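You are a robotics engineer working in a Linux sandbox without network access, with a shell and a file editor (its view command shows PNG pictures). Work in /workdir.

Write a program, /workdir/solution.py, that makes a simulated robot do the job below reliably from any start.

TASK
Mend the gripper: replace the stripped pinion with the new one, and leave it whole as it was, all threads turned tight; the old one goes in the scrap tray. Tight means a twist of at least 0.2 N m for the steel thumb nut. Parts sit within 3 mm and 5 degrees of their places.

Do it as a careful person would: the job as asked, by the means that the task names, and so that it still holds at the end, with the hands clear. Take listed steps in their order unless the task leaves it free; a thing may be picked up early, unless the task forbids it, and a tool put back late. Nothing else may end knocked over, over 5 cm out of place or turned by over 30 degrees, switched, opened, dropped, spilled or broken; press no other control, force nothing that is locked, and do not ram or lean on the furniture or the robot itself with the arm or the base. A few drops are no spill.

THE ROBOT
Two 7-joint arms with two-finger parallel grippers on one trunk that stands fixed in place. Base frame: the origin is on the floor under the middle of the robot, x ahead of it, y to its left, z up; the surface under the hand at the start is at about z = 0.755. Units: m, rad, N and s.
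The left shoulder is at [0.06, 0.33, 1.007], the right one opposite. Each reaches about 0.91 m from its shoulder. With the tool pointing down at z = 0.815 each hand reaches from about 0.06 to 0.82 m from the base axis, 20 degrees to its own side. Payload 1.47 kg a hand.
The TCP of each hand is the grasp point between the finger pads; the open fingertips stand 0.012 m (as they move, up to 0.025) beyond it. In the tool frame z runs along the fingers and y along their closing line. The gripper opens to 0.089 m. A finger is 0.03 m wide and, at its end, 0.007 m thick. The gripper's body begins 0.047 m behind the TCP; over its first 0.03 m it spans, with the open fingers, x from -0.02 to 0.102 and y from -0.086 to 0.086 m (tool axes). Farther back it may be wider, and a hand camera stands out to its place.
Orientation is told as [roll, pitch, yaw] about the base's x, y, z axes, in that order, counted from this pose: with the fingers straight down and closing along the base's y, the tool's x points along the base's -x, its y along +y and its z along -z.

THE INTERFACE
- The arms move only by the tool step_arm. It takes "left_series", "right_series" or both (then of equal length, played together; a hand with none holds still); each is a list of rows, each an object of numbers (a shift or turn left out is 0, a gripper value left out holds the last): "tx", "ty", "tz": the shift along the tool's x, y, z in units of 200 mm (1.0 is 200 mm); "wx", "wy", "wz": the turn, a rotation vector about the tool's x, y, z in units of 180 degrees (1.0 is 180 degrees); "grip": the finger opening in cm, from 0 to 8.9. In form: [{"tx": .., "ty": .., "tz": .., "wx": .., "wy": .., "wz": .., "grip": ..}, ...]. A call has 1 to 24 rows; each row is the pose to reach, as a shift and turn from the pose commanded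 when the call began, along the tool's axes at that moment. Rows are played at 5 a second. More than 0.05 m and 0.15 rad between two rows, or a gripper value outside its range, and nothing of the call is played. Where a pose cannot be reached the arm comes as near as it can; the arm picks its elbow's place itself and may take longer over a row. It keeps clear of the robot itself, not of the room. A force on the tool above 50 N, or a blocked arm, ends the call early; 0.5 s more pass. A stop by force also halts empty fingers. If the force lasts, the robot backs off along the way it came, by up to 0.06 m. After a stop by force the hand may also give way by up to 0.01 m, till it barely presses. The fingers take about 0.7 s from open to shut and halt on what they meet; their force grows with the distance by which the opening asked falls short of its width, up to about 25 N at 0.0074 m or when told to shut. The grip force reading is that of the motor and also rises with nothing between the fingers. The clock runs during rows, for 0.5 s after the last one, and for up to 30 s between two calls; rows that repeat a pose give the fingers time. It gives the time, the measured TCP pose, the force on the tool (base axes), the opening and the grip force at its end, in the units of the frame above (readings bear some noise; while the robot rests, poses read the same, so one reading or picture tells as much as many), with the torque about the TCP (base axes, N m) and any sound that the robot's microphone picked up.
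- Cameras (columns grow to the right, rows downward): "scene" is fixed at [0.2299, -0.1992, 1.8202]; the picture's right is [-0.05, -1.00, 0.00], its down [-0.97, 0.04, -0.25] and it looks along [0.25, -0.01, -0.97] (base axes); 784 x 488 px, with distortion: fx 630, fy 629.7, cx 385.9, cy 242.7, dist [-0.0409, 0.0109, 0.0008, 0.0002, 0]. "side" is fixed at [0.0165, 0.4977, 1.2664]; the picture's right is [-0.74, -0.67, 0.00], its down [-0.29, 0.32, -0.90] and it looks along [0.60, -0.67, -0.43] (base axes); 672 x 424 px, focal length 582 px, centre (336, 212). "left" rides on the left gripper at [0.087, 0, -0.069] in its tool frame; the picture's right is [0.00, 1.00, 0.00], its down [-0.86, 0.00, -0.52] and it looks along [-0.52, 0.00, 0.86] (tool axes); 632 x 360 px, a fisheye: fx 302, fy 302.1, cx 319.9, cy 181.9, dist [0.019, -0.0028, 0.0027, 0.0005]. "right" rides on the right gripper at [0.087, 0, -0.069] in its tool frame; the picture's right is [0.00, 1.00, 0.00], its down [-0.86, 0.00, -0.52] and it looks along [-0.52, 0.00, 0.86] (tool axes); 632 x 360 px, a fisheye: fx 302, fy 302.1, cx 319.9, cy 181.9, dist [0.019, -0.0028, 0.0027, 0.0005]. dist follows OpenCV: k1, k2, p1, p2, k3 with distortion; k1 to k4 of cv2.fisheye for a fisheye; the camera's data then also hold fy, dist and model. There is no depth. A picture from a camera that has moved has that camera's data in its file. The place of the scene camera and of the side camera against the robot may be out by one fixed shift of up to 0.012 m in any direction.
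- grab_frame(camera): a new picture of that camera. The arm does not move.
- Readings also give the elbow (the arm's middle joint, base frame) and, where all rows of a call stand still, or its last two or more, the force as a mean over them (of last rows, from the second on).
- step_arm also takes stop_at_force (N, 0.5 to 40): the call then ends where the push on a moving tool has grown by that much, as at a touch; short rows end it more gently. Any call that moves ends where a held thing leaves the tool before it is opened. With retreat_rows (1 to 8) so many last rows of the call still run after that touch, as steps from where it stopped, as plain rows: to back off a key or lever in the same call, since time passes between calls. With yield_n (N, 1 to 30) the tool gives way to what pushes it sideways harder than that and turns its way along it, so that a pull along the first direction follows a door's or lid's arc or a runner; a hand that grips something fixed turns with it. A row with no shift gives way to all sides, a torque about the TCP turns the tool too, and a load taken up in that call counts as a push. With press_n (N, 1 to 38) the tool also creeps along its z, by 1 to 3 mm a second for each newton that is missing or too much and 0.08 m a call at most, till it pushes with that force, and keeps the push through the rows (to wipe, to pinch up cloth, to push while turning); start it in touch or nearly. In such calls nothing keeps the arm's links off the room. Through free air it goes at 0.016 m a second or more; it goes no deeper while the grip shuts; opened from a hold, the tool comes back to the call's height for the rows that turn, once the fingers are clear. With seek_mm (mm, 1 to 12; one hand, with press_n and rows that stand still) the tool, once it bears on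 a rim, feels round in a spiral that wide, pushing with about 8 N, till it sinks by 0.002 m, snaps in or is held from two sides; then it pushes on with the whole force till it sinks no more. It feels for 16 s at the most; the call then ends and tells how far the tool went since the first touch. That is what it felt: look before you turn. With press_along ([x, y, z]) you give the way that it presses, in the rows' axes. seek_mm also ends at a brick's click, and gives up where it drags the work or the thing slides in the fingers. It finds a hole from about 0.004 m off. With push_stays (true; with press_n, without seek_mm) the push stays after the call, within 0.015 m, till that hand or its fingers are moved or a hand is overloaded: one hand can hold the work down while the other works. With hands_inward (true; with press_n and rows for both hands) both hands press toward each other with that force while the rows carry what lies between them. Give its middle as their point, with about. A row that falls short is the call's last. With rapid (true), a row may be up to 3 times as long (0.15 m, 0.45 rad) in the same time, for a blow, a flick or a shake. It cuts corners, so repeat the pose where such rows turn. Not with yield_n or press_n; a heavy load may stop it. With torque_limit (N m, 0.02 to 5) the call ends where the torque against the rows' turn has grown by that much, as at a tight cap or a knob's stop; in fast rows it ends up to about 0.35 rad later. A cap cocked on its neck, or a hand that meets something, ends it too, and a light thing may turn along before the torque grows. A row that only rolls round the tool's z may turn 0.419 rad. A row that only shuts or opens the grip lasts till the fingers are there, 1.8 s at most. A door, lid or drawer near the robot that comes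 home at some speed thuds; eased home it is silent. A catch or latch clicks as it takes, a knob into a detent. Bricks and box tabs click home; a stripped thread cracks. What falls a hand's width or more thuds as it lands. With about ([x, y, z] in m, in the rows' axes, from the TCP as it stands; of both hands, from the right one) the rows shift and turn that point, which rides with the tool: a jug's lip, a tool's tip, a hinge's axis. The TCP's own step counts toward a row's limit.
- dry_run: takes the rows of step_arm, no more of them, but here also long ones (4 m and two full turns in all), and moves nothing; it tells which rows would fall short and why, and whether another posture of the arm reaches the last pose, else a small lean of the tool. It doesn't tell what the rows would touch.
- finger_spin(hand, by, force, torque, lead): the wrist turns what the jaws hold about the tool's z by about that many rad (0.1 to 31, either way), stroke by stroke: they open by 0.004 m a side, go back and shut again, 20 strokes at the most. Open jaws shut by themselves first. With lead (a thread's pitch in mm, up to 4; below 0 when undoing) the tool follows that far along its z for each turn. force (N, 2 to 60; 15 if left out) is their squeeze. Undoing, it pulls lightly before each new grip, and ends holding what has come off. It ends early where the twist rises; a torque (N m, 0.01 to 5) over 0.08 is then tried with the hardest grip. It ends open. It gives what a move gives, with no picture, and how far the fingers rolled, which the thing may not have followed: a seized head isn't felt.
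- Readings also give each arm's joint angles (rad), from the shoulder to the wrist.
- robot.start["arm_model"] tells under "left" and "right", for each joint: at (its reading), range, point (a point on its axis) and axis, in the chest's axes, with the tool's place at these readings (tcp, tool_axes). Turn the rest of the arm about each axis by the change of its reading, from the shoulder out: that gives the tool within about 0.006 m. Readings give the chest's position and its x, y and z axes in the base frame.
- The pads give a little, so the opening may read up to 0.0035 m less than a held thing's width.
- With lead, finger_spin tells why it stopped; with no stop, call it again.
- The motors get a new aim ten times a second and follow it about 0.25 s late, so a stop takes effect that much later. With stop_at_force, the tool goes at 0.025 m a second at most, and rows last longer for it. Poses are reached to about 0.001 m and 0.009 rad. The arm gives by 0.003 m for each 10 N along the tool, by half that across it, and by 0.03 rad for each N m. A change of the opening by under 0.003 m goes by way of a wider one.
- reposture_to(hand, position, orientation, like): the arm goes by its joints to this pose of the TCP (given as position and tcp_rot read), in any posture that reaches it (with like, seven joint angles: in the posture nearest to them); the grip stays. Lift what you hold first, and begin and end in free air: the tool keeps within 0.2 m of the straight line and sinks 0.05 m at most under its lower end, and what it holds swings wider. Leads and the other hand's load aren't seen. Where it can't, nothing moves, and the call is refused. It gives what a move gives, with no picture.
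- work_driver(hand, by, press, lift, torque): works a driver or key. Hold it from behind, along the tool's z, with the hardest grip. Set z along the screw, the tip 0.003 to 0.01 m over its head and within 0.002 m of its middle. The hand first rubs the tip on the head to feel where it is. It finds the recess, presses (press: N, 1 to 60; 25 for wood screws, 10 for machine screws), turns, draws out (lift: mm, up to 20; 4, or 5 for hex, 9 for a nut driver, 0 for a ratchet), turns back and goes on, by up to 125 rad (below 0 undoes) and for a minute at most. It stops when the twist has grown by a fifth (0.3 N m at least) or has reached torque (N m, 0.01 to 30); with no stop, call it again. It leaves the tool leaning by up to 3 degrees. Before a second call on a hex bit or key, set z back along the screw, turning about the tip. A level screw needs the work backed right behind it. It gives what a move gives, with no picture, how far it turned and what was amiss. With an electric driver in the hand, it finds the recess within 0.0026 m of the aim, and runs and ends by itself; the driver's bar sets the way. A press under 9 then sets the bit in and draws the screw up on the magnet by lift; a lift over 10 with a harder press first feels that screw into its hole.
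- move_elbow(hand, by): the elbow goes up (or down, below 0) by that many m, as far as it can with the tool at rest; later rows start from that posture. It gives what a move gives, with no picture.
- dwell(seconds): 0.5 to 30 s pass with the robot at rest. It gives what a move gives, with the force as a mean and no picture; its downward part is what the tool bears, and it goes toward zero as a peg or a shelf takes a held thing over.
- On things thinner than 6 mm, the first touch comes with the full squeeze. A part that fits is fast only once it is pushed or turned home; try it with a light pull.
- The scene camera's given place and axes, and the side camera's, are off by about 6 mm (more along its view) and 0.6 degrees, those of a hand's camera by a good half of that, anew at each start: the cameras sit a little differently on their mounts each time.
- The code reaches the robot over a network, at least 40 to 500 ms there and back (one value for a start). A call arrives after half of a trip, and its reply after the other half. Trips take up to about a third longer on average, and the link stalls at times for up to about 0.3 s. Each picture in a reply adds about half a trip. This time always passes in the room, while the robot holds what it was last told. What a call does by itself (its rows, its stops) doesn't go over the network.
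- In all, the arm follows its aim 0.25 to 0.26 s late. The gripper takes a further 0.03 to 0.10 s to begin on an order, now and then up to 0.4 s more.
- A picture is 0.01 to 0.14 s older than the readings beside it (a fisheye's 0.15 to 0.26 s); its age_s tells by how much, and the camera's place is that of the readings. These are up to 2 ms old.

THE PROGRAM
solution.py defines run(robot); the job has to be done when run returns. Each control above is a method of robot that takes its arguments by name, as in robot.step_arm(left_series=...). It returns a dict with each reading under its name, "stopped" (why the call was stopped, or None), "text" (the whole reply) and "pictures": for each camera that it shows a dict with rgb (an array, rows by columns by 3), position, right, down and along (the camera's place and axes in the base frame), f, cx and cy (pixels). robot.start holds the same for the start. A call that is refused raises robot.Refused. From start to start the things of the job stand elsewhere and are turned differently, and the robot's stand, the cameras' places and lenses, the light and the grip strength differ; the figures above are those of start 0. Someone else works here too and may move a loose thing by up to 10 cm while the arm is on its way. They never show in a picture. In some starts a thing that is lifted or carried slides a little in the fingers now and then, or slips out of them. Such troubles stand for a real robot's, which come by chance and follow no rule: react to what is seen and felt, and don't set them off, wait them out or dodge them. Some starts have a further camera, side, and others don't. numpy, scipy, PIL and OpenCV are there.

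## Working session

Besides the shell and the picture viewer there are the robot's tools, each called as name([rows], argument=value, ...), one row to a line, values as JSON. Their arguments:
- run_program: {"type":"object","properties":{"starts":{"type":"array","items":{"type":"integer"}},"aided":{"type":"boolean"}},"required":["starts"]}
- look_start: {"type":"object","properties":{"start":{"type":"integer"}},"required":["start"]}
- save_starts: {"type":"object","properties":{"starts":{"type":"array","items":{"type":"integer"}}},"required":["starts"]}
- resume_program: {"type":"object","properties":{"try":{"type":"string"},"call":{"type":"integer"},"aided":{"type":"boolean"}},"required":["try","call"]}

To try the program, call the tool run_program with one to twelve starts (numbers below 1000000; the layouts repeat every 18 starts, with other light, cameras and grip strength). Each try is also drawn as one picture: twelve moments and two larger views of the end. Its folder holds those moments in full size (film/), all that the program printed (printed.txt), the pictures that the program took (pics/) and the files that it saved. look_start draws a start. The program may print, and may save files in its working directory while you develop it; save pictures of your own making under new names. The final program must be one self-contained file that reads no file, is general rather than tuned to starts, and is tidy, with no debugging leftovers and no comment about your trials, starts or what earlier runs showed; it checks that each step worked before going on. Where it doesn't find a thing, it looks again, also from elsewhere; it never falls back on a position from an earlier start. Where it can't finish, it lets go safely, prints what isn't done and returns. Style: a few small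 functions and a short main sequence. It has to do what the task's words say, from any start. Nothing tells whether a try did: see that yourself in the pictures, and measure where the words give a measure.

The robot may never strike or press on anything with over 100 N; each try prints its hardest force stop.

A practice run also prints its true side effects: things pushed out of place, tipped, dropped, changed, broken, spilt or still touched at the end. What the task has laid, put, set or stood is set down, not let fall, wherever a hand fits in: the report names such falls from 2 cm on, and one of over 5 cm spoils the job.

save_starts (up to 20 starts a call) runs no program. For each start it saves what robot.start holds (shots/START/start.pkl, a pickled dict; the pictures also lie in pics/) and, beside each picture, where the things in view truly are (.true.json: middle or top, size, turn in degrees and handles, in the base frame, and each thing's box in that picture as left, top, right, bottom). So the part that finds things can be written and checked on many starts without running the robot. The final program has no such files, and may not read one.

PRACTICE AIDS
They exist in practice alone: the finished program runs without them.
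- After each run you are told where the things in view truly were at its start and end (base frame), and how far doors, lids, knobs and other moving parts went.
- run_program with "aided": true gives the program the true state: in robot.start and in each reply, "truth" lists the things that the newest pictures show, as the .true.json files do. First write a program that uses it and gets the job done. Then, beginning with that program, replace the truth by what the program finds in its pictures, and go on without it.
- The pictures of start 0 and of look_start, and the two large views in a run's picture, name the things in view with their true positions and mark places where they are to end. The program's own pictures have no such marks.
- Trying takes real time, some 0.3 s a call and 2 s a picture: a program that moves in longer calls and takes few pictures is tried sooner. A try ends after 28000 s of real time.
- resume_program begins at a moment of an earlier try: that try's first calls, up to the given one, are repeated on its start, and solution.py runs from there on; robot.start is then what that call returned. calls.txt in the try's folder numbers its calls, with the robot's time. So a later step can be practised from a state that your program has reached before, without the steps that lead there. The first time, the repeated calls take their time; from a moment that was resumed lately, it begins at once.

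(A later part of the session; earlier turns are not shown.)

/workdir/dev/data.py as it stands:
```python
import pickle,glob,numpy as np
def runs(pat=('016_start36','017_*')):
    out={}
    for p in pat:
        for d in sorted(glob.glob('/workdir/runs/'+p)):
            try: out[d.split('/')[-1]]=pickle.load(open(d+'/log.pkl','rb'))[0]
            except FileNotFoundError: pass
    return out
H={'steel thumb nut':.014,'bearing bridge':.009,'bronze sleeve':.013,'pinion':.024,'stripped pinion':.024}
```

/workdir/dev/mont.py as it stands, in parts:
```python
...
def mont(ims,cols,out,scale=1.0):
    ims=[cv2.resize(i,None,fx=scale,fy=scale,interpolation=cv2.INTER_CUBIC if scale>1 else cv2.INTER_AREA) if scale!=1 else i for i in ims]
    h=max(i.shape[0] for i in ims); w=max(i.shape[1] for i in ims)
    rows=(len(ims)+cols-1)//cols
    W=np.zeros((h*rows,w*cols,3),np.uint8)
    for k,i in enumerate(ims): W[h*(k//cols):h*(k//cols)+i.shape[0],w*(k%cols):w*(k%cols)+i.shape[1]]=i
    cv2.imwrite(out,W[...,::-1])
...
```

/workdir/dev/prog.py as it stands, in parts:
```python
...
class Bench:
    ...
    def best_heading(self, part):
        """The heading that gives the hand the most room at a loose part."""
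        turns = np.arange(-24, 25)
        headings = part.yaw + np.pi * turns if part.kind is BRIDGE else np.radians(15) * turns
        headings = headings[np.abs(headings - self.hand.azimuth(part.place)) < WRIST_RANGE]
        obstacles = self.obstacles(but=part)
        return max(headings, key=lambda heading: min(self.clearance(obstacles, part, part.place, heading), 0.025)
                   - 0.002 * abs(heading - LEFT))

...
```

View /workdir/view/a.png

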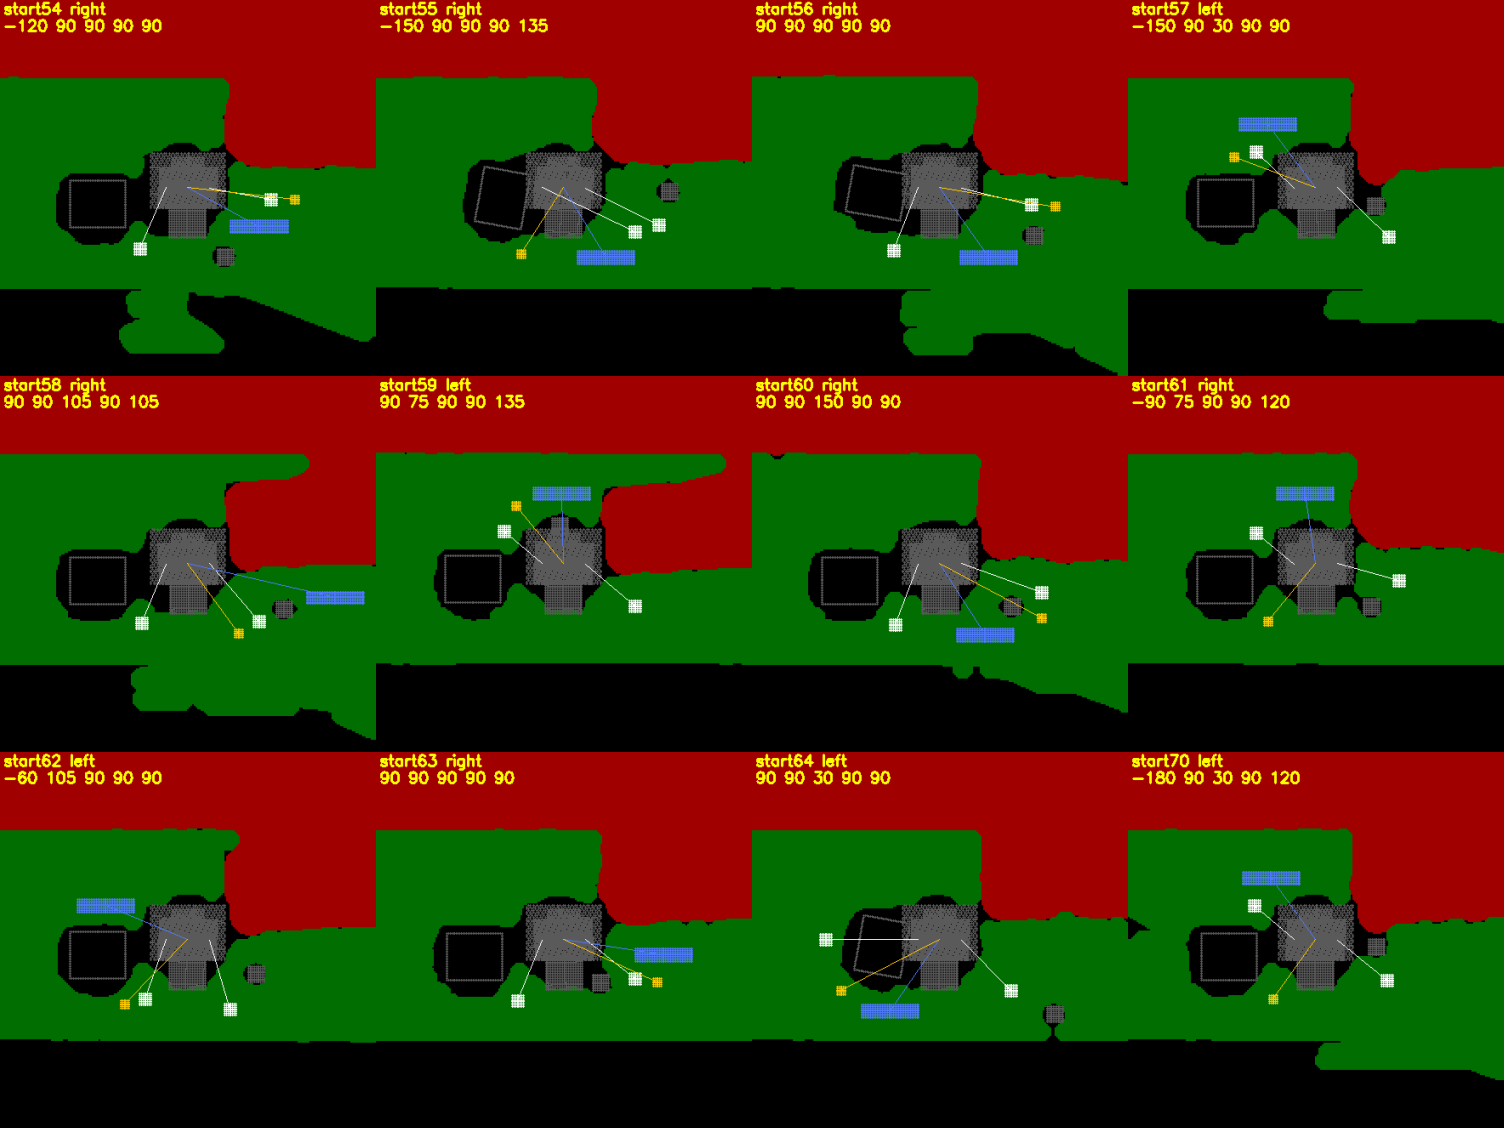

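```bash
cd /workdir; sed -i 's/part.place, heading), 0.025)/part.place, heading), 0.016)/' dev/prog.py; grep -n "0.016)" dev/prog.py; cat dev/prog.py dev/spy.py > solution.py; python -c "import solution"; cp solution.py dev/sol_027.py
```

```text
170:        inner, band = distance < 0, (distance > 0.004) & (distance < 0.016)
450:        return max(headings, key=lambda heading: min(self.clearance(obstacles, part, part.place, heading), 0.016)
```

run_program(starts=[65,66,67,68,69,71,73,74,75,77,82,88], aided=true)

```text
start 65: the program ran to its end; ended at 690 s after 376 calls; force stops 0; side effects: none; picture: runs/027_start65/film.png
truly, at the start (base frame, m): pinion middle [0.479, -0.259, 0.767], turned 112.0 degrees; bronze sleeve middle [0.57, -0.12, 0.845], turned -90.0 degrees; bearing bridge middle [0.57, -0.12, 0.857], turned -90.0 degrees; steel thumb nut middle [0.57, -0.068, 0.869], turned -90.0 degrees; steel thumb nut middle [0.57, -0.172, 0.869], turned -90.0 degrees; stripped pinion middle [0.57, -0.12, 0.827], turned -90.0 degrees; scrap top [0.53, 0.09, 0.759], turned -90.0 degrees; scrap tray middle [0.53, 0.09, 0.769], turned -90.0 degrees; gripper leaflet middle [0.668, -0.421, 0.888], turned -89.0 degrees
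truly, at the end (base frame, m): pinion middle [0.57, -0.12, 0.827], turned 91.0 degrees; bronze sleeve middle [0.57, -0.12, 0.845], turned -90.0 degrees; bearing bridge middle [0.57, -0.12, 0.857], turned -90.0 degrees; steel thumb nut middle [0.57, -0.068, 0.869], turned -7.0 degrees; steel thumb nut middle [0.57, -0.172, 0.869], turned 25.0 degrees; stripped pinion middle [0.528, 0.091, 0.771], turned -90.0 degrees; scrap top [0.53, 0.09, 0.759], turned -90.0 degrees; scrap tray middle [0.53, 0.09, 0.769], turned -90.0 degrees; gripper leaflet middle [0.668, -0.421, 0.888], turned -89.0 degrees
All steps are done.

start 66: the program ran to its end; ended at 830 s after 405 calls; force stops 0; side effects: none; picture: runs/027_start66/film.png
truly, at the start (base frame, m): pinion middle [0.503, -0.347, 0.767], turned -11.0 degrees; bronze sleeve middle [0.57, -0.07, 0.845], turned -90.0 degrees; bearing bridge middle [0.57, -0.07, 0.857], turned -90.0 degrees; steel thumb nut middle [0.57, -0.018, 0.869], turned -90.0 degrees; steel thumb nut middle [0.57, -0.122, 0.869], turned -90.0 degrees; stripped pinion middle [0.57, -0.07, 0.827], turned -90.0 degrees; scrap top [0.53, 0.14, 0.759], turned -90.0 degrees; scrap tray middle [0.53, 0.14, 0.769], turned -90.0 degrees; gripper leaflet middle [0.703, -0.386, 0.888], turned -91.0 degrees
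truly, at the end (base frame, m): pinion middle [0.57, -0.07, 0.827], turned -1.0 degrees; bronze sleeve middle [0.57, -0.07, 0.845], turned -163.0 degrees; bearing bridge middle [0.57, -0.07, 0.857], turned -90.0 degrees; steel thumb nut middle [0.57, -0.018, 0.869], turned 58.0 degrees; steel thumb nut middle [0.57, -0.122, 0.869], turned 90.0 degrees; stripped pinion middle [0.531, 0.14, 0.771], turned -90.0 degrees; scrap top [0.53, 0.14, 0.759], turned -90.0 degrees; scrap tray middle [0.53, 0.14, 0.769], turned -90.0 degrees; gripper leaflet middle [0.703, -0.386, 0.888], turned -91.0 degrees
Starting afresh, as the right hand was stopped in row 10 (right hand): the held thing left the tool; the commanded pose is now the measured one.
All steps are done.

start 67: the program ran to its end; ended at 805 s after 393 calls; force stops 0; side effects: none; picture: runs/027_start67/film.png
truly, at the start (base frame, m): pinion middle [0.514, -0.265, 0.767], turned 176.0 degrees; bronze sleeve middle [0.62, -0.12, 0.845], turned -90.0 degrees; bearing bridge middle [0.62, -0.12, 0.857], turned -90.0 degrees; steel thumb nut middle [0.62, -0.068, 0.869], turned -90.0 degrees; steel thumb nut middle [0.62, -0.172, 0.869], turned -90.0 degrees; stripped pinion middle [0.62, -0.12, 0.827], turned -90.0 degrees; scrap top [0.58, 0.09, 0.759], turned -90.0 degrees; scrap tray middle [0.58, 0.09, 0.769], turned -90.0 degrees; gripper leaflet middle [0.782, -0.424, 0.888], turned -88.0 degrees
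truly, at the end (base frame, m): pinion middle [0.62, -0.12, 0.827], turned 180.0 degrees; bronze sleeve middle [0.62, -0.12, 0.845], turned -149.0 degrees; bearing bridge middle [0.62, -0.12, 0.857], turned -90.0 degrees; steel thumb nut middle [0.62, -0.068, 0.869], turned 142.0 degrees; steel thumb nut middle [0.62, -0.172, 0.869], turned 150.0 degrees; stripped pinion middle [0.58, 0.092, 0.771], turned -90.0 degrees; scrap top [0.58, 0.09, 0.759], turned -90.0 degrees; scrap tray middle [0.58, 0.09, 0.769], turned -90.0 degrees; gripper leaflet middle [0.782, -0.424, 0.888], turned -88.0 degrees
Starting afresh, as the sleeve is not in the fingers.
All steps are done.

start 68: the program ran to its end; ended at 789 s after 428 calls; force stops 1, the hardest at 50 N; side effects: none; picture: runs/027_start68/film.png
truly, at the start (base frame, m): pinion middle [0.365, -0.259, 0.767], turned -143.0 degrees; bronze sleeve middle [0.47, -0.07, 0.845], turned -90.0 degrees; bearing bridge middle [0.47, -0.07, 0.857], turned -90.0 degrees; steel thumb nut middle [0.47, -0.018, 0.869], turned -90.0 degrees; steel thumb nut middle [0.47, -0.122, 0.869], turned -90.0 degrees; stripped pinion middle [0.47, -0.07, 0.827], turned -90.0 degrees; scrap top [0.47, 0.073, 0.759], turned 178.0 degrees; gripper leaflet middle [0.571, -0.381, 0.888], turned -92.0 degrees; scrap tray middle [0.47, 0.073, 0.769], turned 178.0 degrees
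truly, at the end (base frame, m): pinion middle [0.47, -0.07, 0.827], turned 178.0 degrees; bronze sleeve middle [0.47, -0.07, 0.845], turned -90.0 degrees; bearing bridge middle [0.47, -0.07, 0.857], turned -90.0 degrees; steel thumb nut middle [0.332, 0.03, 0.762], turned 178.0 degrees; steel thumb nut middle [0.471, -0.122, 0.869], turned -75.0 degrees; stripped pinion middle [0.472, 0.074, 0.771], turned -90.0 degrees; scrap top [0.47, 0.073, 0.759], turned 178.0 degrees; scrap tray middle [0.47, 0.073, 0.769], turned 178.0 degrees; gripper leaflet middle [0.604, -0.386, 0.888], turned -100.0 degrees
Starting afresh, as the right hand was stopped in row 10 (right hand): the force on the tool passed its limit at 50 N (the readings are from after the stop); the commanded pose is now the measured one.
Starting afresh, as the right nut is no longer there.
Starting afresh, as the right nut is no longer there.
Starting afresh, as the bridge is not in the fingers.
Starting afresh, as the sleeve is not in the fingers.
Starting afresh, as the right nut is no longer there.
Starting afresh, as the right nut is not in the fingers.
Starting afresh, as the right nut is not to be seen.
Starting afresh, as the right nut is not to be seen.
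Starting afresh, as the right nut is not to be seen.
Starting afresh, as the right nut is not to be seen.
Starting afresh, as the right nut is not to be seen.
Stopped, as the right nut could not be moved. Not done: fit the right nut, fit the left nut.

start 69: the program ran to its end; ended at 504 s after 278 calls; force stops 0; side effects: none; picture: runs/027_start69/film.png
truly, at the start (base frame, m): pinion middle [0.419, -0.088, 0.767], turned -120.0 degrees; bearing bridge middle [0.52, 0.08, 0.857], turned -90.0 degrees; steel thumb nut middle [0.52, 0.132, 0.869], turned -90.0 degrees; steel thumb nut middle [0.52, 0.028, 0.869], turned -90.0 degrees; stripped pinion middle [0.52, 0.08, 0.827], turned -90.0 degrees; scrap top [0.48, 0.29, 0.759], turned -90.0 degrees; gripper leaflet middle [0.669, -0.225, 0.888], turned -90.0 degrees; scrap tray middle [0.48, 0.29, 0.769], turned -90.0 degrees
truly, at the end (base frame, m): pinion middle [0.419, -0.088, 0.767], turned -120.0 degrees; bronze sleeve middle [0.505, 0.088, 0.833], turned -111.0 degrees; bearing bridge middle [0.662, 0.204, 0.759], turned -90.0 degrees; steel thumb nut middle [0.593, 0.219, 0.762], turned 133.0 degrees; steel thumb nut middle [0.49, -0.12, 0.762], turned 28.0 degrees; stripped pinion middle [0.52, 0.08, 0.827], turned -90.0 degrees; scrap top [0.48, 0.29, 0.759], turned -90.0 degrees; gripper leaflet middle [0.669, -0.225, 0.888], turned -90.0 degrees
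Starting afresh, as the left hand was stopped in row 7 (left hand): the held thing left the tool; the commanded pose is now the measured one.
Starting afresh, as the sleeve is no longer there.
Starting afresh, as the sleeve is no longer there.
Starting afresh, as the sleeve is not to be seen.
Starting afresh, as the sleeve is not to be seen.
Starting afresh, as the sleeve is no longer there.
Starting afresh, as the left hand fell short.
Stopped, as the sleeve could not be moved. Not done: lay_aside the sleeve, scrap the stripped pinion, fit the new pinion, fit the sleeve, fit the bridge, fit the right nut, fit the left nut.

start 71: the program ran to its end; ended at 716 s after 295 calls; force stops 0; side effects: none; picture: runs/027_start71/film.png
truly, at the start (base frame, m): pinion middle [0.478, -0.314, 0.767], turned -96.0 degrees; bronze sleeve middle [0.62, -0.07, 0.845], turned -90.0 degrees; bearing bridge middle [0.62, -0.07, 0.857], turned -90.0 degrees; steel thumb nut middle [0.62, -0.018, 0.869], turned -90.0 degrees; steel thumb nut middle [0.62, -0.122, 0.869], turned -90.0 degrees; stripped pinion middle [0.62, -0.07, 0.827], turned -90.0 degrees; scrap top [0.58, 0.14, 0.759], turned -90.0 degrees; scrap tray middle [0.58, 0.14, 0.769], turned -90.0 degrees
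truly, at the end (base frame, m): pinion middle [0.478, -0.314, 0.767], turned -96.0 degrees; bronze sleeve middle [0.521, -0.237, 0.761], turned -90.0 degrees; bearing bridge middle [0.457, -0.186, 0.759], turned -90.0 degrees; steel thumb nut middle [0.475, 0.038, 0.762], turned 45.0 degrees; steel thumb nut middle [0.589, -0.265, 0.762], turned 85.0 degrees; stripped pinion middle [0.62, -0.07, 0.827], turned -90.0 degrees; scrap top [0.58, 0.14, 0.759], turned -90.0 degrees; gripper leaflet middle [0.773, -0.38, 0.888], turned -94.0 degrees; scrap tray middle [0.58, 0.14, 0.769], turned -90.0 degrees
Starting afresh, as the stripped pinion is no longer there.
Starting afresh, as the stripped pinion is no longer there.
Starting afresh, as the stripped pinion is no longer there.
Starting afresh, as the stripped pinion is no longer there.
Starting afresh, as the stripped pinion is no longer there.
Starting afresh, as the stripped pinion is no longer there.
Starting afresh, as the stripped pinion is no longer there.
Stopped, as the stripped pinion could not be moved. Not done: scrap the stripped pinion, fit the new pinion, fit the sleeve, fit the bridge, fit the right nut, fit the left nut.

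start 73: the program ran to its end; ended at 717 s after 361 calls; force stops 0; side effects: none; picture: runs/027_start73/film.png
truly, at the start (base frame, m): pinion middle [0.56, -0.319, 0.767], turned -78.0 degrees; bronze sleeve middle [0.57, -0.07, 0.845], turned -90.0 degrees; bearing bridge middle [0.57, -0.07, 0.857], turned -90.0 degrees; steel thumb nut middle [0.57, -0.018, 0.869], turned -90.0 degrees; steel thumb nut middle [0.57, -0.122, 0.869], turned -90.0 degrees; stripped pinion middle [0.57, -0.07, 0.827], turned -90.0 degrees; scrap top [0.546, 0.073, 0.763], turned -8.0 degrees; scrap tray middle [0.546, 0.074, 0.773], turned -8.0 degrees
truly, at the end (base frame, m): pinion middle [0.57, -0.07, 0.827], turned -90.0 degrees; bronze sleeve middle [0.57, -0.07, 0.845], turned -90.0 degrees; bearing bridge middle [0.57, -0.07, 0.857], turned -90.0 degrees; steel thumb nut middle [0.57, -0.018, 0.869], turned 61.0 degrees; steel thumb nut middle [0.57, -0.122, 0.869], turned 94.0 degrees; stripped pinion middle [0.546, 0.07, 0.775], turned -90.0 degrees; scrap top [0.546, 0.073, 0.763], turned -8.0 degrees; scrap tray middle [0.546, 0.074, 0.773], turned -8.0 degrees; gripper leaflet middle [0.731, -0.365, 0.888], turned -89.0 degrees
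All steps are done.

start 74: the program ran to its end; ended at 561 s after 301 calls; force stops 0; side effects: none; picture: runs/027_start74/film.png
truly, at the start (base frame, m): pinion middle [0.506, -0.244, 0.767], turned 65.0 degrees; bronze sleeve middle [0.62, -0.02, 0.845], turned -90.0 degrees; bearing bridge middle [0.62, -0.02, 0.857], turned -90.0 degrees; steel thumb nut middle [0.62, 0.032, 0.869], turned -90.0 degrees; steel thumb nut middle [0.62, -0.072, 0.869], turned -90.0 degrees; stripped pinion middle [0.62, -0.02, 0.827], turned -90.0 degrees; scrap top [0.608, 0.127, 0.763], turned 78.0 degrees; scrap tray middle [0.608, 0.128, 0.773], turned 78.0 degrees
truly, at the end (base frame, m): pinion middle [0.506, -0.244, 0.767], turned 65.0 degrees; bronze sleeve middle [0.569, -0.315, 0.761], turned -90.0 degrees; bearing bridge middle [0.457, -0.124, 0.759], turned -90.0 degrees; steel thumb nut middle [0.473, 0.088, 0.762], turned 105.0 degrees; steel thumb nut middle [0.581, -0.264, 0.762], turned 153.0 degrees; stripped pinion middle [0.453, -0.29, 0.767], turned -90.0 degrees; scrap top [0.608, 0.127, 0.763], turned 78.0 degrees; gripper leaflet middle [0.742, -0.324, 0.888], turned -96.0 degrees
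Starting afresh, as the scrap tray is out of reach.
Starting afresh, as the scrap tray is out of reach.
Starting afresh, as the stripped pinion is no longer there.
Starting afresh, as the scrap tray is out of reach.
Starting afresh, as the scrap tray is out of reach.
Starting afresh, as the scrap tray is out of reach.
Starting afresh, as the scrap tray is out of reach.
Stopped, as the stripped pinion could not be moved. Not done: scrap the stripped pinion, fit the new pinion, fit the sleeve, fit the bridge, fit the right nut, fit the left nut.

start 75: the program ran to its end; ended at 798 s after 415 calls; force stops 0; side effects: none; picture: runs/027_start75/film.png
truly, at the start (base frame, m): pinion middle [0.477, -0.061, 0.767], turned -10.0 degrees; bearing bridge middle [0.52, 0.08, 0.857], turned -90.0 degrees; steel thumb nut middle [0.52, 0.132, 0.869], turned -90.0 degrees; steel thumb nut middle [0.52, 0.028, 0.869], turned -90.0 degrees; stripped pinion middle [0.52, 0.08, 0.827], turned -90.0 degrees; scrap top [0.48, 0.29, 0.759], turned -90.0 degrees; scrap tray middle [0.48, 0.29, 0.769], turned -90.0 degrees; gripper leaflet middle [0.658, -0.223, 0.888], turned -87.0 degrees
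truly, at the end (base frame, m): pinion middle [0.52, 0.08, 0.827], turned 0.0 degrees; bearing bridge middle [0.52, 0.08, 0.857], turned -90.0 degrees; steel thumb nut middle [0.52, 0.132, 0.869], turned 116.0 degrees; steel thumb nut middle [0.52, 0.028, 0.869], turned 9.0 degrees; stripped pinion middle [0.48, 0.293, 0.771], turned -90.0 degrees; scrap top [0.48, 0.29, 0.759], turned -90.0 degrees; scrap tray middle [0.48, 0.29, 0.769], turned -90.0 degrees; gripper leaflet middle [0.658, -0.223, 0.888], turned -87.0 degrees
All steps are done.

start 77: the program ran to its end; ended at 885 s after 449 calls; force stops 0; side effects: none; picture: runs/027_start77/film.png
truly, at the start (base frame, m): pinion middle [0.51, 0.238, 0.771], turned -94.0 degrees; bronze sleeve middle [0.42, 0.23, 0.845], turned -90.0 degrees; bearing bridge middle [0.42, 0.23, 0.857], turned -90.0 degrees; steel thumb nut middle [0.42, 0.282, 0.869], turned -90.0 degrees; steel thumb nut middle [0.42, 0.178, 0.869], turned -90.0 degrees; stripped pinion middle [0.42, 0.23, 0.827], turned -90.0 degrees; scrap top [0.38, 0.44, 0.759], turned -90.0 degrees; scrap tray middle [0.38, 0.44, 0.769], turned -90.0 degrees; gripper leaflet middle [0.501, -0.081, 0.888], turned -87.0 degrees
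truly, at the end (base frame, m): pinion middle [0.42, 0.23, 0.827], turned 0.0 degrees; bronze sleeve middle [0.42, 0.23, 0.845], turned -90.0 degrees; bearing bridge middle [0.42, 0.231, 0.857], turned -90.0 degrees; steel thumb nut middle [0.42, 0.282, 0.869], turned 32.0 degrees; steel thumb nut middle [0.42, 0.178, 0.869], turned 4.0 degrees; stripped pinion middle [0.382, 0.442, 0.771], turned -90.0 degrees; scrap top [0.38, 0.44, 0.759], turned -90.0 degrees; scrap tray middle [0.38, 0.44, 0.769], turned -90.0 degrees; gripper leaflet middle [0.501, -0.081, 0.888], turned -87.0 degrees
Starting afresh, as the left hand fell short.
Starting afresh, as the left hand fell short.
Starting afresh, as the new pinion is not in the fingers.
Starting afresh, as the new pinion lay against something and has to be set down flat.
All steps are done.

start 82: the program ran to its end; ended at 980 s after 509 calls; force stops 0; side effects: none; picture: runs/027_start82/film.png
truly, at the start (base frame, m): pinion middle [0.445, -0.241, 0.767], turned -167.0 degrees; bronze sleeve middle [0.62, 0.03, 0.845], turned -90.0 degrees; bearing bridge middle [0.62, 0.03, 0.857], turned -90.0 degrees; steel thumb nut middle [0.62, 0.082, 0.869], turned -90.0 degrees; steel thumb nut middle [0.62, -0.022, 0.869], turned -90.0 degrees; stripped pinion middle [0.62, 0.03, 0.827], turned -90.0 degrees; scrap top [0.604, 0.166, 0.764], turned -11.0 degrees; gripper leaflet middle [0.78, -0.288, 0.888], turned -89.0 degrees
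truly, at the end (base frame, m): pinion middle [0.62, 0.03, 0.827], turned -178.0 degrees; bronze sleeve middle [0.62, 0.03, 0.845], turned -90.0 degrees; bearing bridge middle [0.62, 0.03, 0.857], turned -90.0 degrees; steel thumb nut middle [0.62, 0.082, 0.869], turned 89.0 degrees; steel thumb nut middle [0.62, -0.022, 0.869], turned 26.0 degrees; stripped pinion middle [0.604, 0.167, 0.775], turned -90.0 degrees; scrap top [0.604, 0.166, 0.764], turned -11.0 degrees; scrap tray middle [0.604, 0.167, 0.773], turned -11.0 degrees
Starting afresh, as the left nut is not in the fingers.
Starting afresh, as the new pinion is not in the fingers.
All steps are done.

start 88: the program ran to its end; ended at 516 s after 284 calls; force stops 0; side effects: none; picture: runs/027_start88/film.png
truly, at the start (base frame, m): pinion middle [0.503, -0.114, 0.767], turned -97.0 degrees; bronze sleeve middle [0.52, 0.03, 0.845], turned -90.0 degrees; bearing bridge middle [0.52, 0.03, 0.857], turned -90.0 degrees; steel thumb nut middle [0.52, 0.082, 0.869], turned -90.0 degrees; steel thumb nut middle [0.52, -0.022, 0.869], turned -90.0 degrees; stripped pinion middle [0.52, 0.03, 0.827], turned -90.0 degrees; scrap top [0.48, 0.24, 0.759], turned -90.0 degrees; scrap tray middle [0.48, 0.24, 0.769], turned -90.0 degrees; gripper leaflet middle [0.669, -0.275, 0.888], turned -90.0 degrees
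truly, at the end (base frame, m): pinion middle [0.52, 0.03, 0.827], turned -178.0 degrees; bronze sleeve middle [0.52, 0.03, 0.845], turned -90.0 degrees; bearing bridge middle [0.747, 0.17, 0.759], turned -88.0 degrees; steel thumb nut middle [0.604, 0.17, 0.762], turned 31.0 degrees; steel thumb nut middle [0.42, -0.138, 0.762], turned 45.0 degrees; stripped pinion middle [0.48, 0.241, 0.771], turned -90.0 degrees; scrap top [0.48, 0.24, 0.759], turned -90.0 degrees; milk jug middle [0.885, 0.27, 0.79], turned 100.0 degrees; teaspoon middle [0.895, 0.14, 0.747], turned 8.0 degrees; scrap tray middle [0.48, 0.24, 0.769], turned -90.0 degrees; sponge middle [1.045, 0.14, 0.756]
Starting afresh, as the bridge is no longer there.
Starting afresh, as the bridge is out of reach.
Starting afresh, as the bridge is out of reach.
Starting afresh, as the bridge is out of reach.
Starting afresh, as the bridge is out of reach.
Starting afresh, as the bridge is out of reach.
Starting afresh, as the bridge is out of reach.
Stopped, as the bridge could not be moved. Not done: fit the bridge, fit the right nut, fit the left nut.
```

```bash
cd /workdir; python dev/events.py 027 | cut -c1-250; grep -H HEARD runs/027*/notes.txt | cut -c1-100
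```

```text
== /workdir/runs/027_start65
  120 t281.0 SLIDE steel thumb nut [-0.4 -0.3  4.3] tilt 0->0 {'stop_at_force': 3}
== /workdir/runs/027_start66
  215 t465.1 DROP bronze sleeve [ 0.534 -0.291  0.762]->[ 0.573 -0.222  0.761] yaw -90.0->-88.0 tilt 0 hand [ 0.534 -0.291  0.782]->[ 0.557 -0.135  0.91 ] w 0.0145 stopped in row 10 (right hand): the held thing lef
== /workdir/runs/027_start67
  200 t434.5 MOVED bronze sleeve [ 0.6   -0.368  0.761]->[ 0.636 -0.316  0.761] yaw -90.0->-89.0 tilt 0 hand [ 0.6   -0.37   0.826]->[ 0.602 -0.369  0.798] w 0.0296 
  201 t435.6 MOVED bronze sleeve [ 0.636 -0.316  0.761]->[ 0.641 -0.309  0.761] yaw -89.0->-89.0 tilt 0 hand [ 0.602 -0.369  0.798]->[ 0.601 -0.37   0.798] w 0.0296 
== /workdir/runs/027_start68
  115 t293.6 DROP steel thumb nut [ 0.471 -0.122  0.879]->[ 0.644 -0.122  0.762] yaw 164.0->2.0 tilt 180 hand [ 0.47  -0.122  0.901]->[ 0.62  -0.12   0.837] w 0.0244 stopped in row 10 (right hand): the force on the t
  204 t426.1 SLIDE bronze sleeve [1.2 0.3 2.6] tilt 0->0 {'stop_at_force': 3}
  252 t504.3 MOVED bronze sleeve [0.336 0.081 0.761]->[0.344 0.16  0.761] yaw -90.0->-91.0 tilt 0 hand [0.337 0.081 0.827]->[0.336 0.081 0.799] w 0.0296 
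  253 t506.2 MOVED bronze sleeve [0.344 0.16  0.761]->[0.346 0.181 0.761] yaw -91.0->-91.0 tilt 0 hand [0.336 0.081 0.799]->[0.337 0.081 0.782] w 0.0296 
== /workdir/runs/027_start69
  173 t347.8 DROP bronze sleeve [0.52  0.08  0.867]->[0.505 0.088 0.833] yaw -90.0->-111.0 tilt 90 hand [0.52  0.08  0.887]->[0.558 0.179 0.908] w 0.0137 stopped in row 7 (left hand): the held thing left 
== /workdir/runs/027_start71
  67 t180.0 SLIDE steel thumb nut [ 0.9 -0.4  2.4] tilt 0->0 {'stop_at_force': 3}
== /workdir/runs/027_start73
  164 t355.6 SLIDE stripped pinion [ 0.2 -0.4  0.2] tilt 0->4 {'stop_at_force': 3}
== /workdir/runs/027_start74
  204 t419.2 MOVED stripped pinion [ 0.534 -0.363  0.767]->[ 0.509 -0.42   0.767] yaw -90.0->-90.0 tilt 0 hand [ 0.536 -0.36   0.933]->[ 0.536 -0.361  0.838] w 0.0333 
== /workdir/runs/027_start75
== /workdir/runs/027_start77
  129 t315.2 SLIDE steel thumb nut [-0.7  0.3  3.5] tilt 0->0 {'stop_at_force': 3}
  229 t481.9 SLIDE pinion [-0.3  0.3  0.3] tilt 0->3 {}
  231 t485.6 SLIDE pinion [-0.3  0.   3.7] tilt 3->0 {'stop_at_force': 3}
  273 t545.9 SLIDE bronze sleeve [ 0.9  0.6 -3.3] tilt 0->0 {}
== /workdir/runs/027_start82
  231 t476.2 SLIDE stripped pinion [-0.4 -0.2  2. ] tilt 0->4 {'stop_at_force': 3}
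  241 t499.4 MOVED pinion [ 0.445 -0.241  0.767]->[ 0.524 -0.26   0.767] yaw -167.0->-167.0 tilt 0 hand [ 0.444 -0.241  0.931]->[ 0.446 -0.239  0.818] w 0.0327 
== /workdir/runs/027_start88
  143 t310.0 SLIDE steel thumb nut [-0.2  0.1  2.5] tilt 0->0 {'stop_at_force': 3}
  253 t477.4 MOVED bearing bridge [0.668 0.121 0.759]->[0.721 0.154 0.76 ] yaw -90.0->-88.0 tilt 0 hand [0.666 0.125 0.934]->[0.667 0.124 0.826] w 0.0404 
  255 t479.4 MOVED bearing bridge [0.725 0.156 0.76 ]->[0.747 0.17  0.759] yaw -88.0->-88.0 tilt 0 hand [0.667 0.124 0.826]->[0.667 0.124 0.827] w 0.0404 
runs/027_start68/notes.txt:[ 115  293.6]         HEARD  thud
```

```bash
cd /workdir; cat > dev/tb.sh <<'EOF'
#!/bin/bash
# tb.sh RUN PATTERN before after [nth]
grep -v "find_edges\|> use\|= settle" /workdir/runs/$1/notes.txt | grep -m${5:-1} -B$3 -A$4 "$2" | cut -c1-175 | sed 's/(right hand): //; s/(left hand): //'
EOF
chmod +x dev/tb.sh; dev/tb.sh 027_start68 "passed its limit" 12 40; echo ----; dev/tb.sh 027_start68 "nut is not in the fingers" 32 3
```

```text
[  79  196.1]     > unscrew right nut(seat [0.4708, -0.1225, 0.862] 0)
[  79  196.1]       > turn_nut right nut(seat [0.4708, -0.1225, 0.862] 0) 39.5841
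[ 109  280.0]       < turn_nut inf  
[ 113  286.8]     = close_on None w 0.0254 F 2.8 at [0.4704, -0.1226, 0.8964] 
[ 113  286.8]     PIC 12
[ 114  286.8]     > lift right nut(seat [0.4708, -0.1225, 0.868] 0)
[ 115  288.5]     < lift None w 0.0254 F 1.9 at [0.4704, -0.1225, 0.9014] 
[ 115  288.5]   < take None offset [-0.0005, 0.0007, 0.0284] turn -90.0 
[ 115  288.5]   > lay_aside right nut(hand [0.4708, -0.1225, 0.868] 0)
[ 115  288.5]     = free_spot [0.6389, -0.1185, 0.755]  cpu 2.4
[ 115  288.5]     > set_down right nut(hand [0.4708, -0.1225, 0.868] 0) [0.6389, -0.1185, 0.755]
[ 115  288.5]       > carry right nut(hand [0.4708, -0.1225, 0.868] 0) [0.6389, -0.1185, 0.755] 1.5708
[ 115  293.6]         STOP [0.62, -0.1199, 0.8372] stopped in row 10 the force on the tool passed its limit at 50 N (the readings are from after th
[ 115  293.6]         HEARD  thud
[ 116  293.6]         TROUBLE carry the right hand was stopped in row 10 the force on the tool passed its limit at 50 N (the readings are from after the stop); t
[ 116  293.6]       TROUBLE set_down the right hand was stopped in row 10 the force on the tool passed its limit at 50 N (the readings are from after the stop); 
[ 116  293.6]     TROUBLE lay_aside the right hand was stopped in row 10 the force on the tool passed its limit at 50 N (the readings are from after the stop); t
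[ 116  293.6]   > let_go right nut(hand [0.4708, -0.1225, 0.868] 0)
[ 119  298.0]   > take right nut(seat [0.6197, -0.1203, 0.755] 0)
[ 119  298.0]     > find_seated right nut(seat [0.6197, -0.1203, 0.755] 0)
[ 120  299.7]       PIC 13
[ 121  299.7]       = find_height <[0.4712, -0.1225, 0.8654] yaw 0.0 s 0.16>  
[ 121  299.7]     < find_seated False right nut(seat [0.6197, -0.1203, 0.755] 90) TRUE off [24.3, -1.7, 0.0] yaw 2.0 tilt 180 
[ 121  299.7]     > approach_loose right nut(table [0.6197, -0.1203, 0.755] 90)
[ 121  299.7]       > find_loose right nut(table [0.6197, -0.1203, 0.755] 90)
[ 121  299.7]         = best_heading 1.3090  
[ 122  302.0]         PIC 14
[ 123  302.0]         = look <[0.6447, -0.1212, 0.755] yaw 0.0 s 0.88>  
[ 123  302.0]         = accept True right nut(table [0.6447, -0.1212, 0.755] 0) TRUE off [-0.7, -0.8, 0.0] yaw 2.0 tilt 180 
[ 123  302.0]         = best_heading 1.5708  
[ 124  304.4]         PIC 15
[ 125  304.4]         = look <[0.645, -0.1211, 0.755] yaw 0.0 s 0.89>  
[ 125  304.4]         = accept True right nut(table [0.645, -0.1211, 0.755] 0) TRUE off [-1.0, -0.9, 0.0] yaw 2.0 tilt 180 
[ 125  304.4]       = best_heading 1.5708  
[ 127  307.8]       PIC 16
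[ 128  307.8]       = look <[0.6444, -0.1191, 0.755] yaw 0.0 s 0.70>  
[ 128  307.8]       = accept False right nut(table [0.645, -0.1211, 0.755] 0) TRUE off [-1.0, -0.9, 0.0] yaw 2.0 tilt 180 
[ 128  307.8]       TROUBLE approach_loose the right nut is no longer there
[ 128  307.8]     TROUBLE take the right nut is no longer there
[ 128  307.8]   > let_go right nut(table [0.645, -0.1211, 0.755] 0)
[ 131  312.6]   > take right nut(table [0.645, -0.1211, 0.755] 0)
[ 131  312.6]     > approach_loose right nut(table [0.645, -0.1211, 0.755] 0)
[ 131  312.6]       > find_loose right nut(table [0.645, -0.1211, 0.755] 0)
[ 131  312.6]         = best_heading 1.5708  
[ 132  314.1]         PIC 17
[ 133  314.1]         = look <[0.6451, -0.1212, 0.755] yaw 0.0 s 0.90>  
[ 133  314.1]         = accept True right nut(table [0.6451, -0.1212, 0.755] 0) TRUE off [-1.1, -0.8, 0.0] yaw 2.0 tilt 180 
[ 133  314.1]       = best_heading 1.5708  
[ 135  317.6]       PIC 18
[ 136  317.6]       = look <[0.6454, -0.1224, 0.755] yaw 0.0 s 0.72>  
[ 136  317.6]       = accept False right nut(table [0.6451, -0.1212, 0.755] 0) TRUE off [-1.1, -0.8, 0.0] yaw 2.0 tilt 180 
[ 136  317.6]       TROUBLE approach_loose the right nut is no longer there
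[ 136  317.6]     TROUBLE take the right nut is no longer there
----
[ 322  608.1]       = look <[0.6395, -0.1175, 0.755] yaw 0.0 s 0.74>  
[ 322  608.1]       = accept False right nut(table [0.6391, -0.1174, 0.755] 0) TRUE off [-0.1, -0.6, 0.0] yaw 2.0 tilt 180 
[ 322  608.1]       TROUBLE approach_loose the right nut is no longer there
[ 322  608.1]     TROUBLE take the right nut is no longer there
[ 322  608.1]   > let_go right nut(table [0.6391, -0.1174, 0.755] 0)
[ 325  612.7]   > take right nut(table [0.6391, -0.1174, 0.755] 0)
[ 325  612.7]     > approach_loose right nut(table [0.6391, -0.1174, 0.755] 0)
[ 325  612.7]       > find_loose right nut(table [0.6391, -0.1174, 0.755] 0)
[ 325  612.7]         = best_heading 1.5708  
[ 326  614.2]         PIC 59
[ 327  614.2]         = look <[0.6394, -0.1173, 0.755] yaw 0.0 s 0.98>  
[ 327  614.2]         = accept True right nut(table [0.6394, -0.1173, 0.755] 0) TRUE off [-0.4, -0.7, 0.0] yaw 2.0 tilt 180 
[ 327  614.2]       = best_heading 1.5708  
[ 329  617.8]       PIC 60
[ 330  617.8]       = look <[0.6395, -0.1178, 0.755] yaw 0.0 s 0.80>  
[ 330  617.8]       = accept True right nut(table [0.6395, -0.1178, 0.755] 0) TRUE off [-0.5, -0.2, 0.0] yaw 2.0 tilt 180 
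[ 330  617.8]     < approach_loose 1.5708  
[ 330  617.8]     > reach_for right nut(table [0.6395, -0.1178, 0.755] 0) 1.5708
[ 337  627.2]     = close_on None w 0.0262 F 2.3 at [0.6389, -0.1179, 0.7832] 
[ 337  627.2]     PIC 61
[ 338  627.2]     > lift right nut(table [0.6395, -0.1178, 0.755] 0)
[ 338  627.2]     < lift None w 0.0262 F 2.3 at [0.6389, -0.1179, 0.7832] 
[ 338  627.2]   < take None offset [0.0012, 0.0005, 0.0282] turn -90.0 
[ 338  627.2]   > fit right nut(hand [0.6395, -0.1178, 0.755] 0)
[ 338  627.2]     > carry right nut(hand [0.6395, -0.1178, 0.755] 0) [0.4708, -0.1225, 0.862] 1.5701
[ 339  630.5]     < carry None w 0.0262 F 1.9 at [0.4724, -0.1233, 0.913] 
[ 339  630.5]     PIC 62
[ 340  630.5]     = find_height <[0.4731, -0.1221, 0.8821] yaw -0.0 s 0.87>  
[ 343  634.3]     > press_home right right nut(hand [0.6395, -0.1178, 0.755] 0) 0.8989
[ 344  636.0]     < press_home None short -3.2 
[ 344  636.0]     > screw_tight right nut(seat [0.6395, -0.1178, 0.755] 0)
[ 347  639.4]       > turn_nut right nut(seat [0.6395, -0.1178, 0.755] 0) -56.5487
[ 348  641.5]         TROUBLE turn_nut the right nut is not in the fingers
[ 348  641.5]       TROUBLE screw_tight the right nut is not in the fingers
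[ 348  641.5]     TROUBLE fit the right nut is not in the fingers
[ 348  641.5]   > let_go right nut(seat [0.6395, -0.1178, 0.755] 0)
```

```bash
cd /workdir; grep -v find_edges runs/027_start69/notes.txt | grep -A14 "held thing left" | grep PIC; python - <<'EOF'
import sys; sys.path.insert(0,'dev')
from data import *; from mont import mont
import cv2
R=runs(('027_start68','027_start69','027_start71'))
L=R['027_start68']; ims=[L[16]['rgb'],L[60]['rgb'],L[62]['rgb'],L[14]['rgb']]
L=R['027_start69']; k=[i for i,l in enumerate(L) if l['call']>173][0]; ims+=[L[k]['rgb']]
L=R['027_start71']; ims+=[l['rgb'] for l in L if l['tag']=='find_seated' and l['part']=='stripped pinion'][:1]
mont(ims,2,'view/a.png',1.25)
EOF
dev/tb.sh 027_start71 "find_seated stripped" 0 22
```

```text
[ 178  352.7]       PIC 17
[ 180  354.6]         PIC 18
[ 147  349.6]     > find_seated stripped pinion(seat [0.6193, -0.0701, 0.7551] 90)
[ 148  351.5]       PIC 17
[ 149  351.5]       = find_height <[0.6194, -0.0701, 0.8154] yaw 22.4 s 0.54>  cpu 1.8
[ 149  351.5]     < find_seated False stripped pinion(seat [0.6193, -0.0701, 0.7551] 90) TRUE off [0.7, 0.1, 59.9] yaw -90.0 tilt 0 cpu 1.9
[ 149  351.5]     > approach_loose stripped pinion(table [0.6193, -0.0701, 0.7551] 90)
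[ 149  351.5]       > find_loose stripped pinion(table [0.6193, -0.0701, 0.7551] 90)
[ 149  351.5]         = best_heading 1.5708  
[ 150  354.9]         PIC 18
[ 151  354.9]         = look <[0.618, -0.1892, 0.7551] yaw 15.6 s 0.46>  
[ 151  354.9]         = accept False stripped pinion(table [0.6193, -0.0701, 0.7551] 90) TRUE off [0.7, 0.1, 59.9] yaw -90.0 tilt 0 
[ 151  354.9]         > search stripped pinion(table [0.6193, -0.0701, 0.7551] 90) views_from
[ 152  358.3]           PIC 19
[ 153  358.3]           = look <[0.4803, -0.292, 0.7551] yaw 83.1 s 0.32>  cpu 3.4
[ 154  364.1]           PIC 20
[ 155  364.1]           = look <[0.8827, -0.0874, 0.7551] yaw 44.8 s 0.38>  cpu 3.2
[ 156  369.7]           PIC 21
[ 157  369.7]           = look <[0.52, -0.2083, 0.7551] yaw 1.8 s 0.43>  cpu 3.4
[ 158  377.0]           PIC 22
[ 159  377.0]           = look <[0.5193, -0.226, 0.7551] yaw 67.9 s 0.57>  cpu 3.2
[ 161  386.5]           PIC 23
[ 162  386.5]           = look <[0.5911, -0.1503, 0.7551] yaw 52.2 s 0.38>  cpu 3.6
[ 162  386.5]           = accept True stripped pinion(table [0.5193, -0.226, 0.7551] 68) TRUE off [100.7, 156.0, 59.9] yaw -90.0 tilt 0 
[ 162  386.5]         < search True  cpu 17.0
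```

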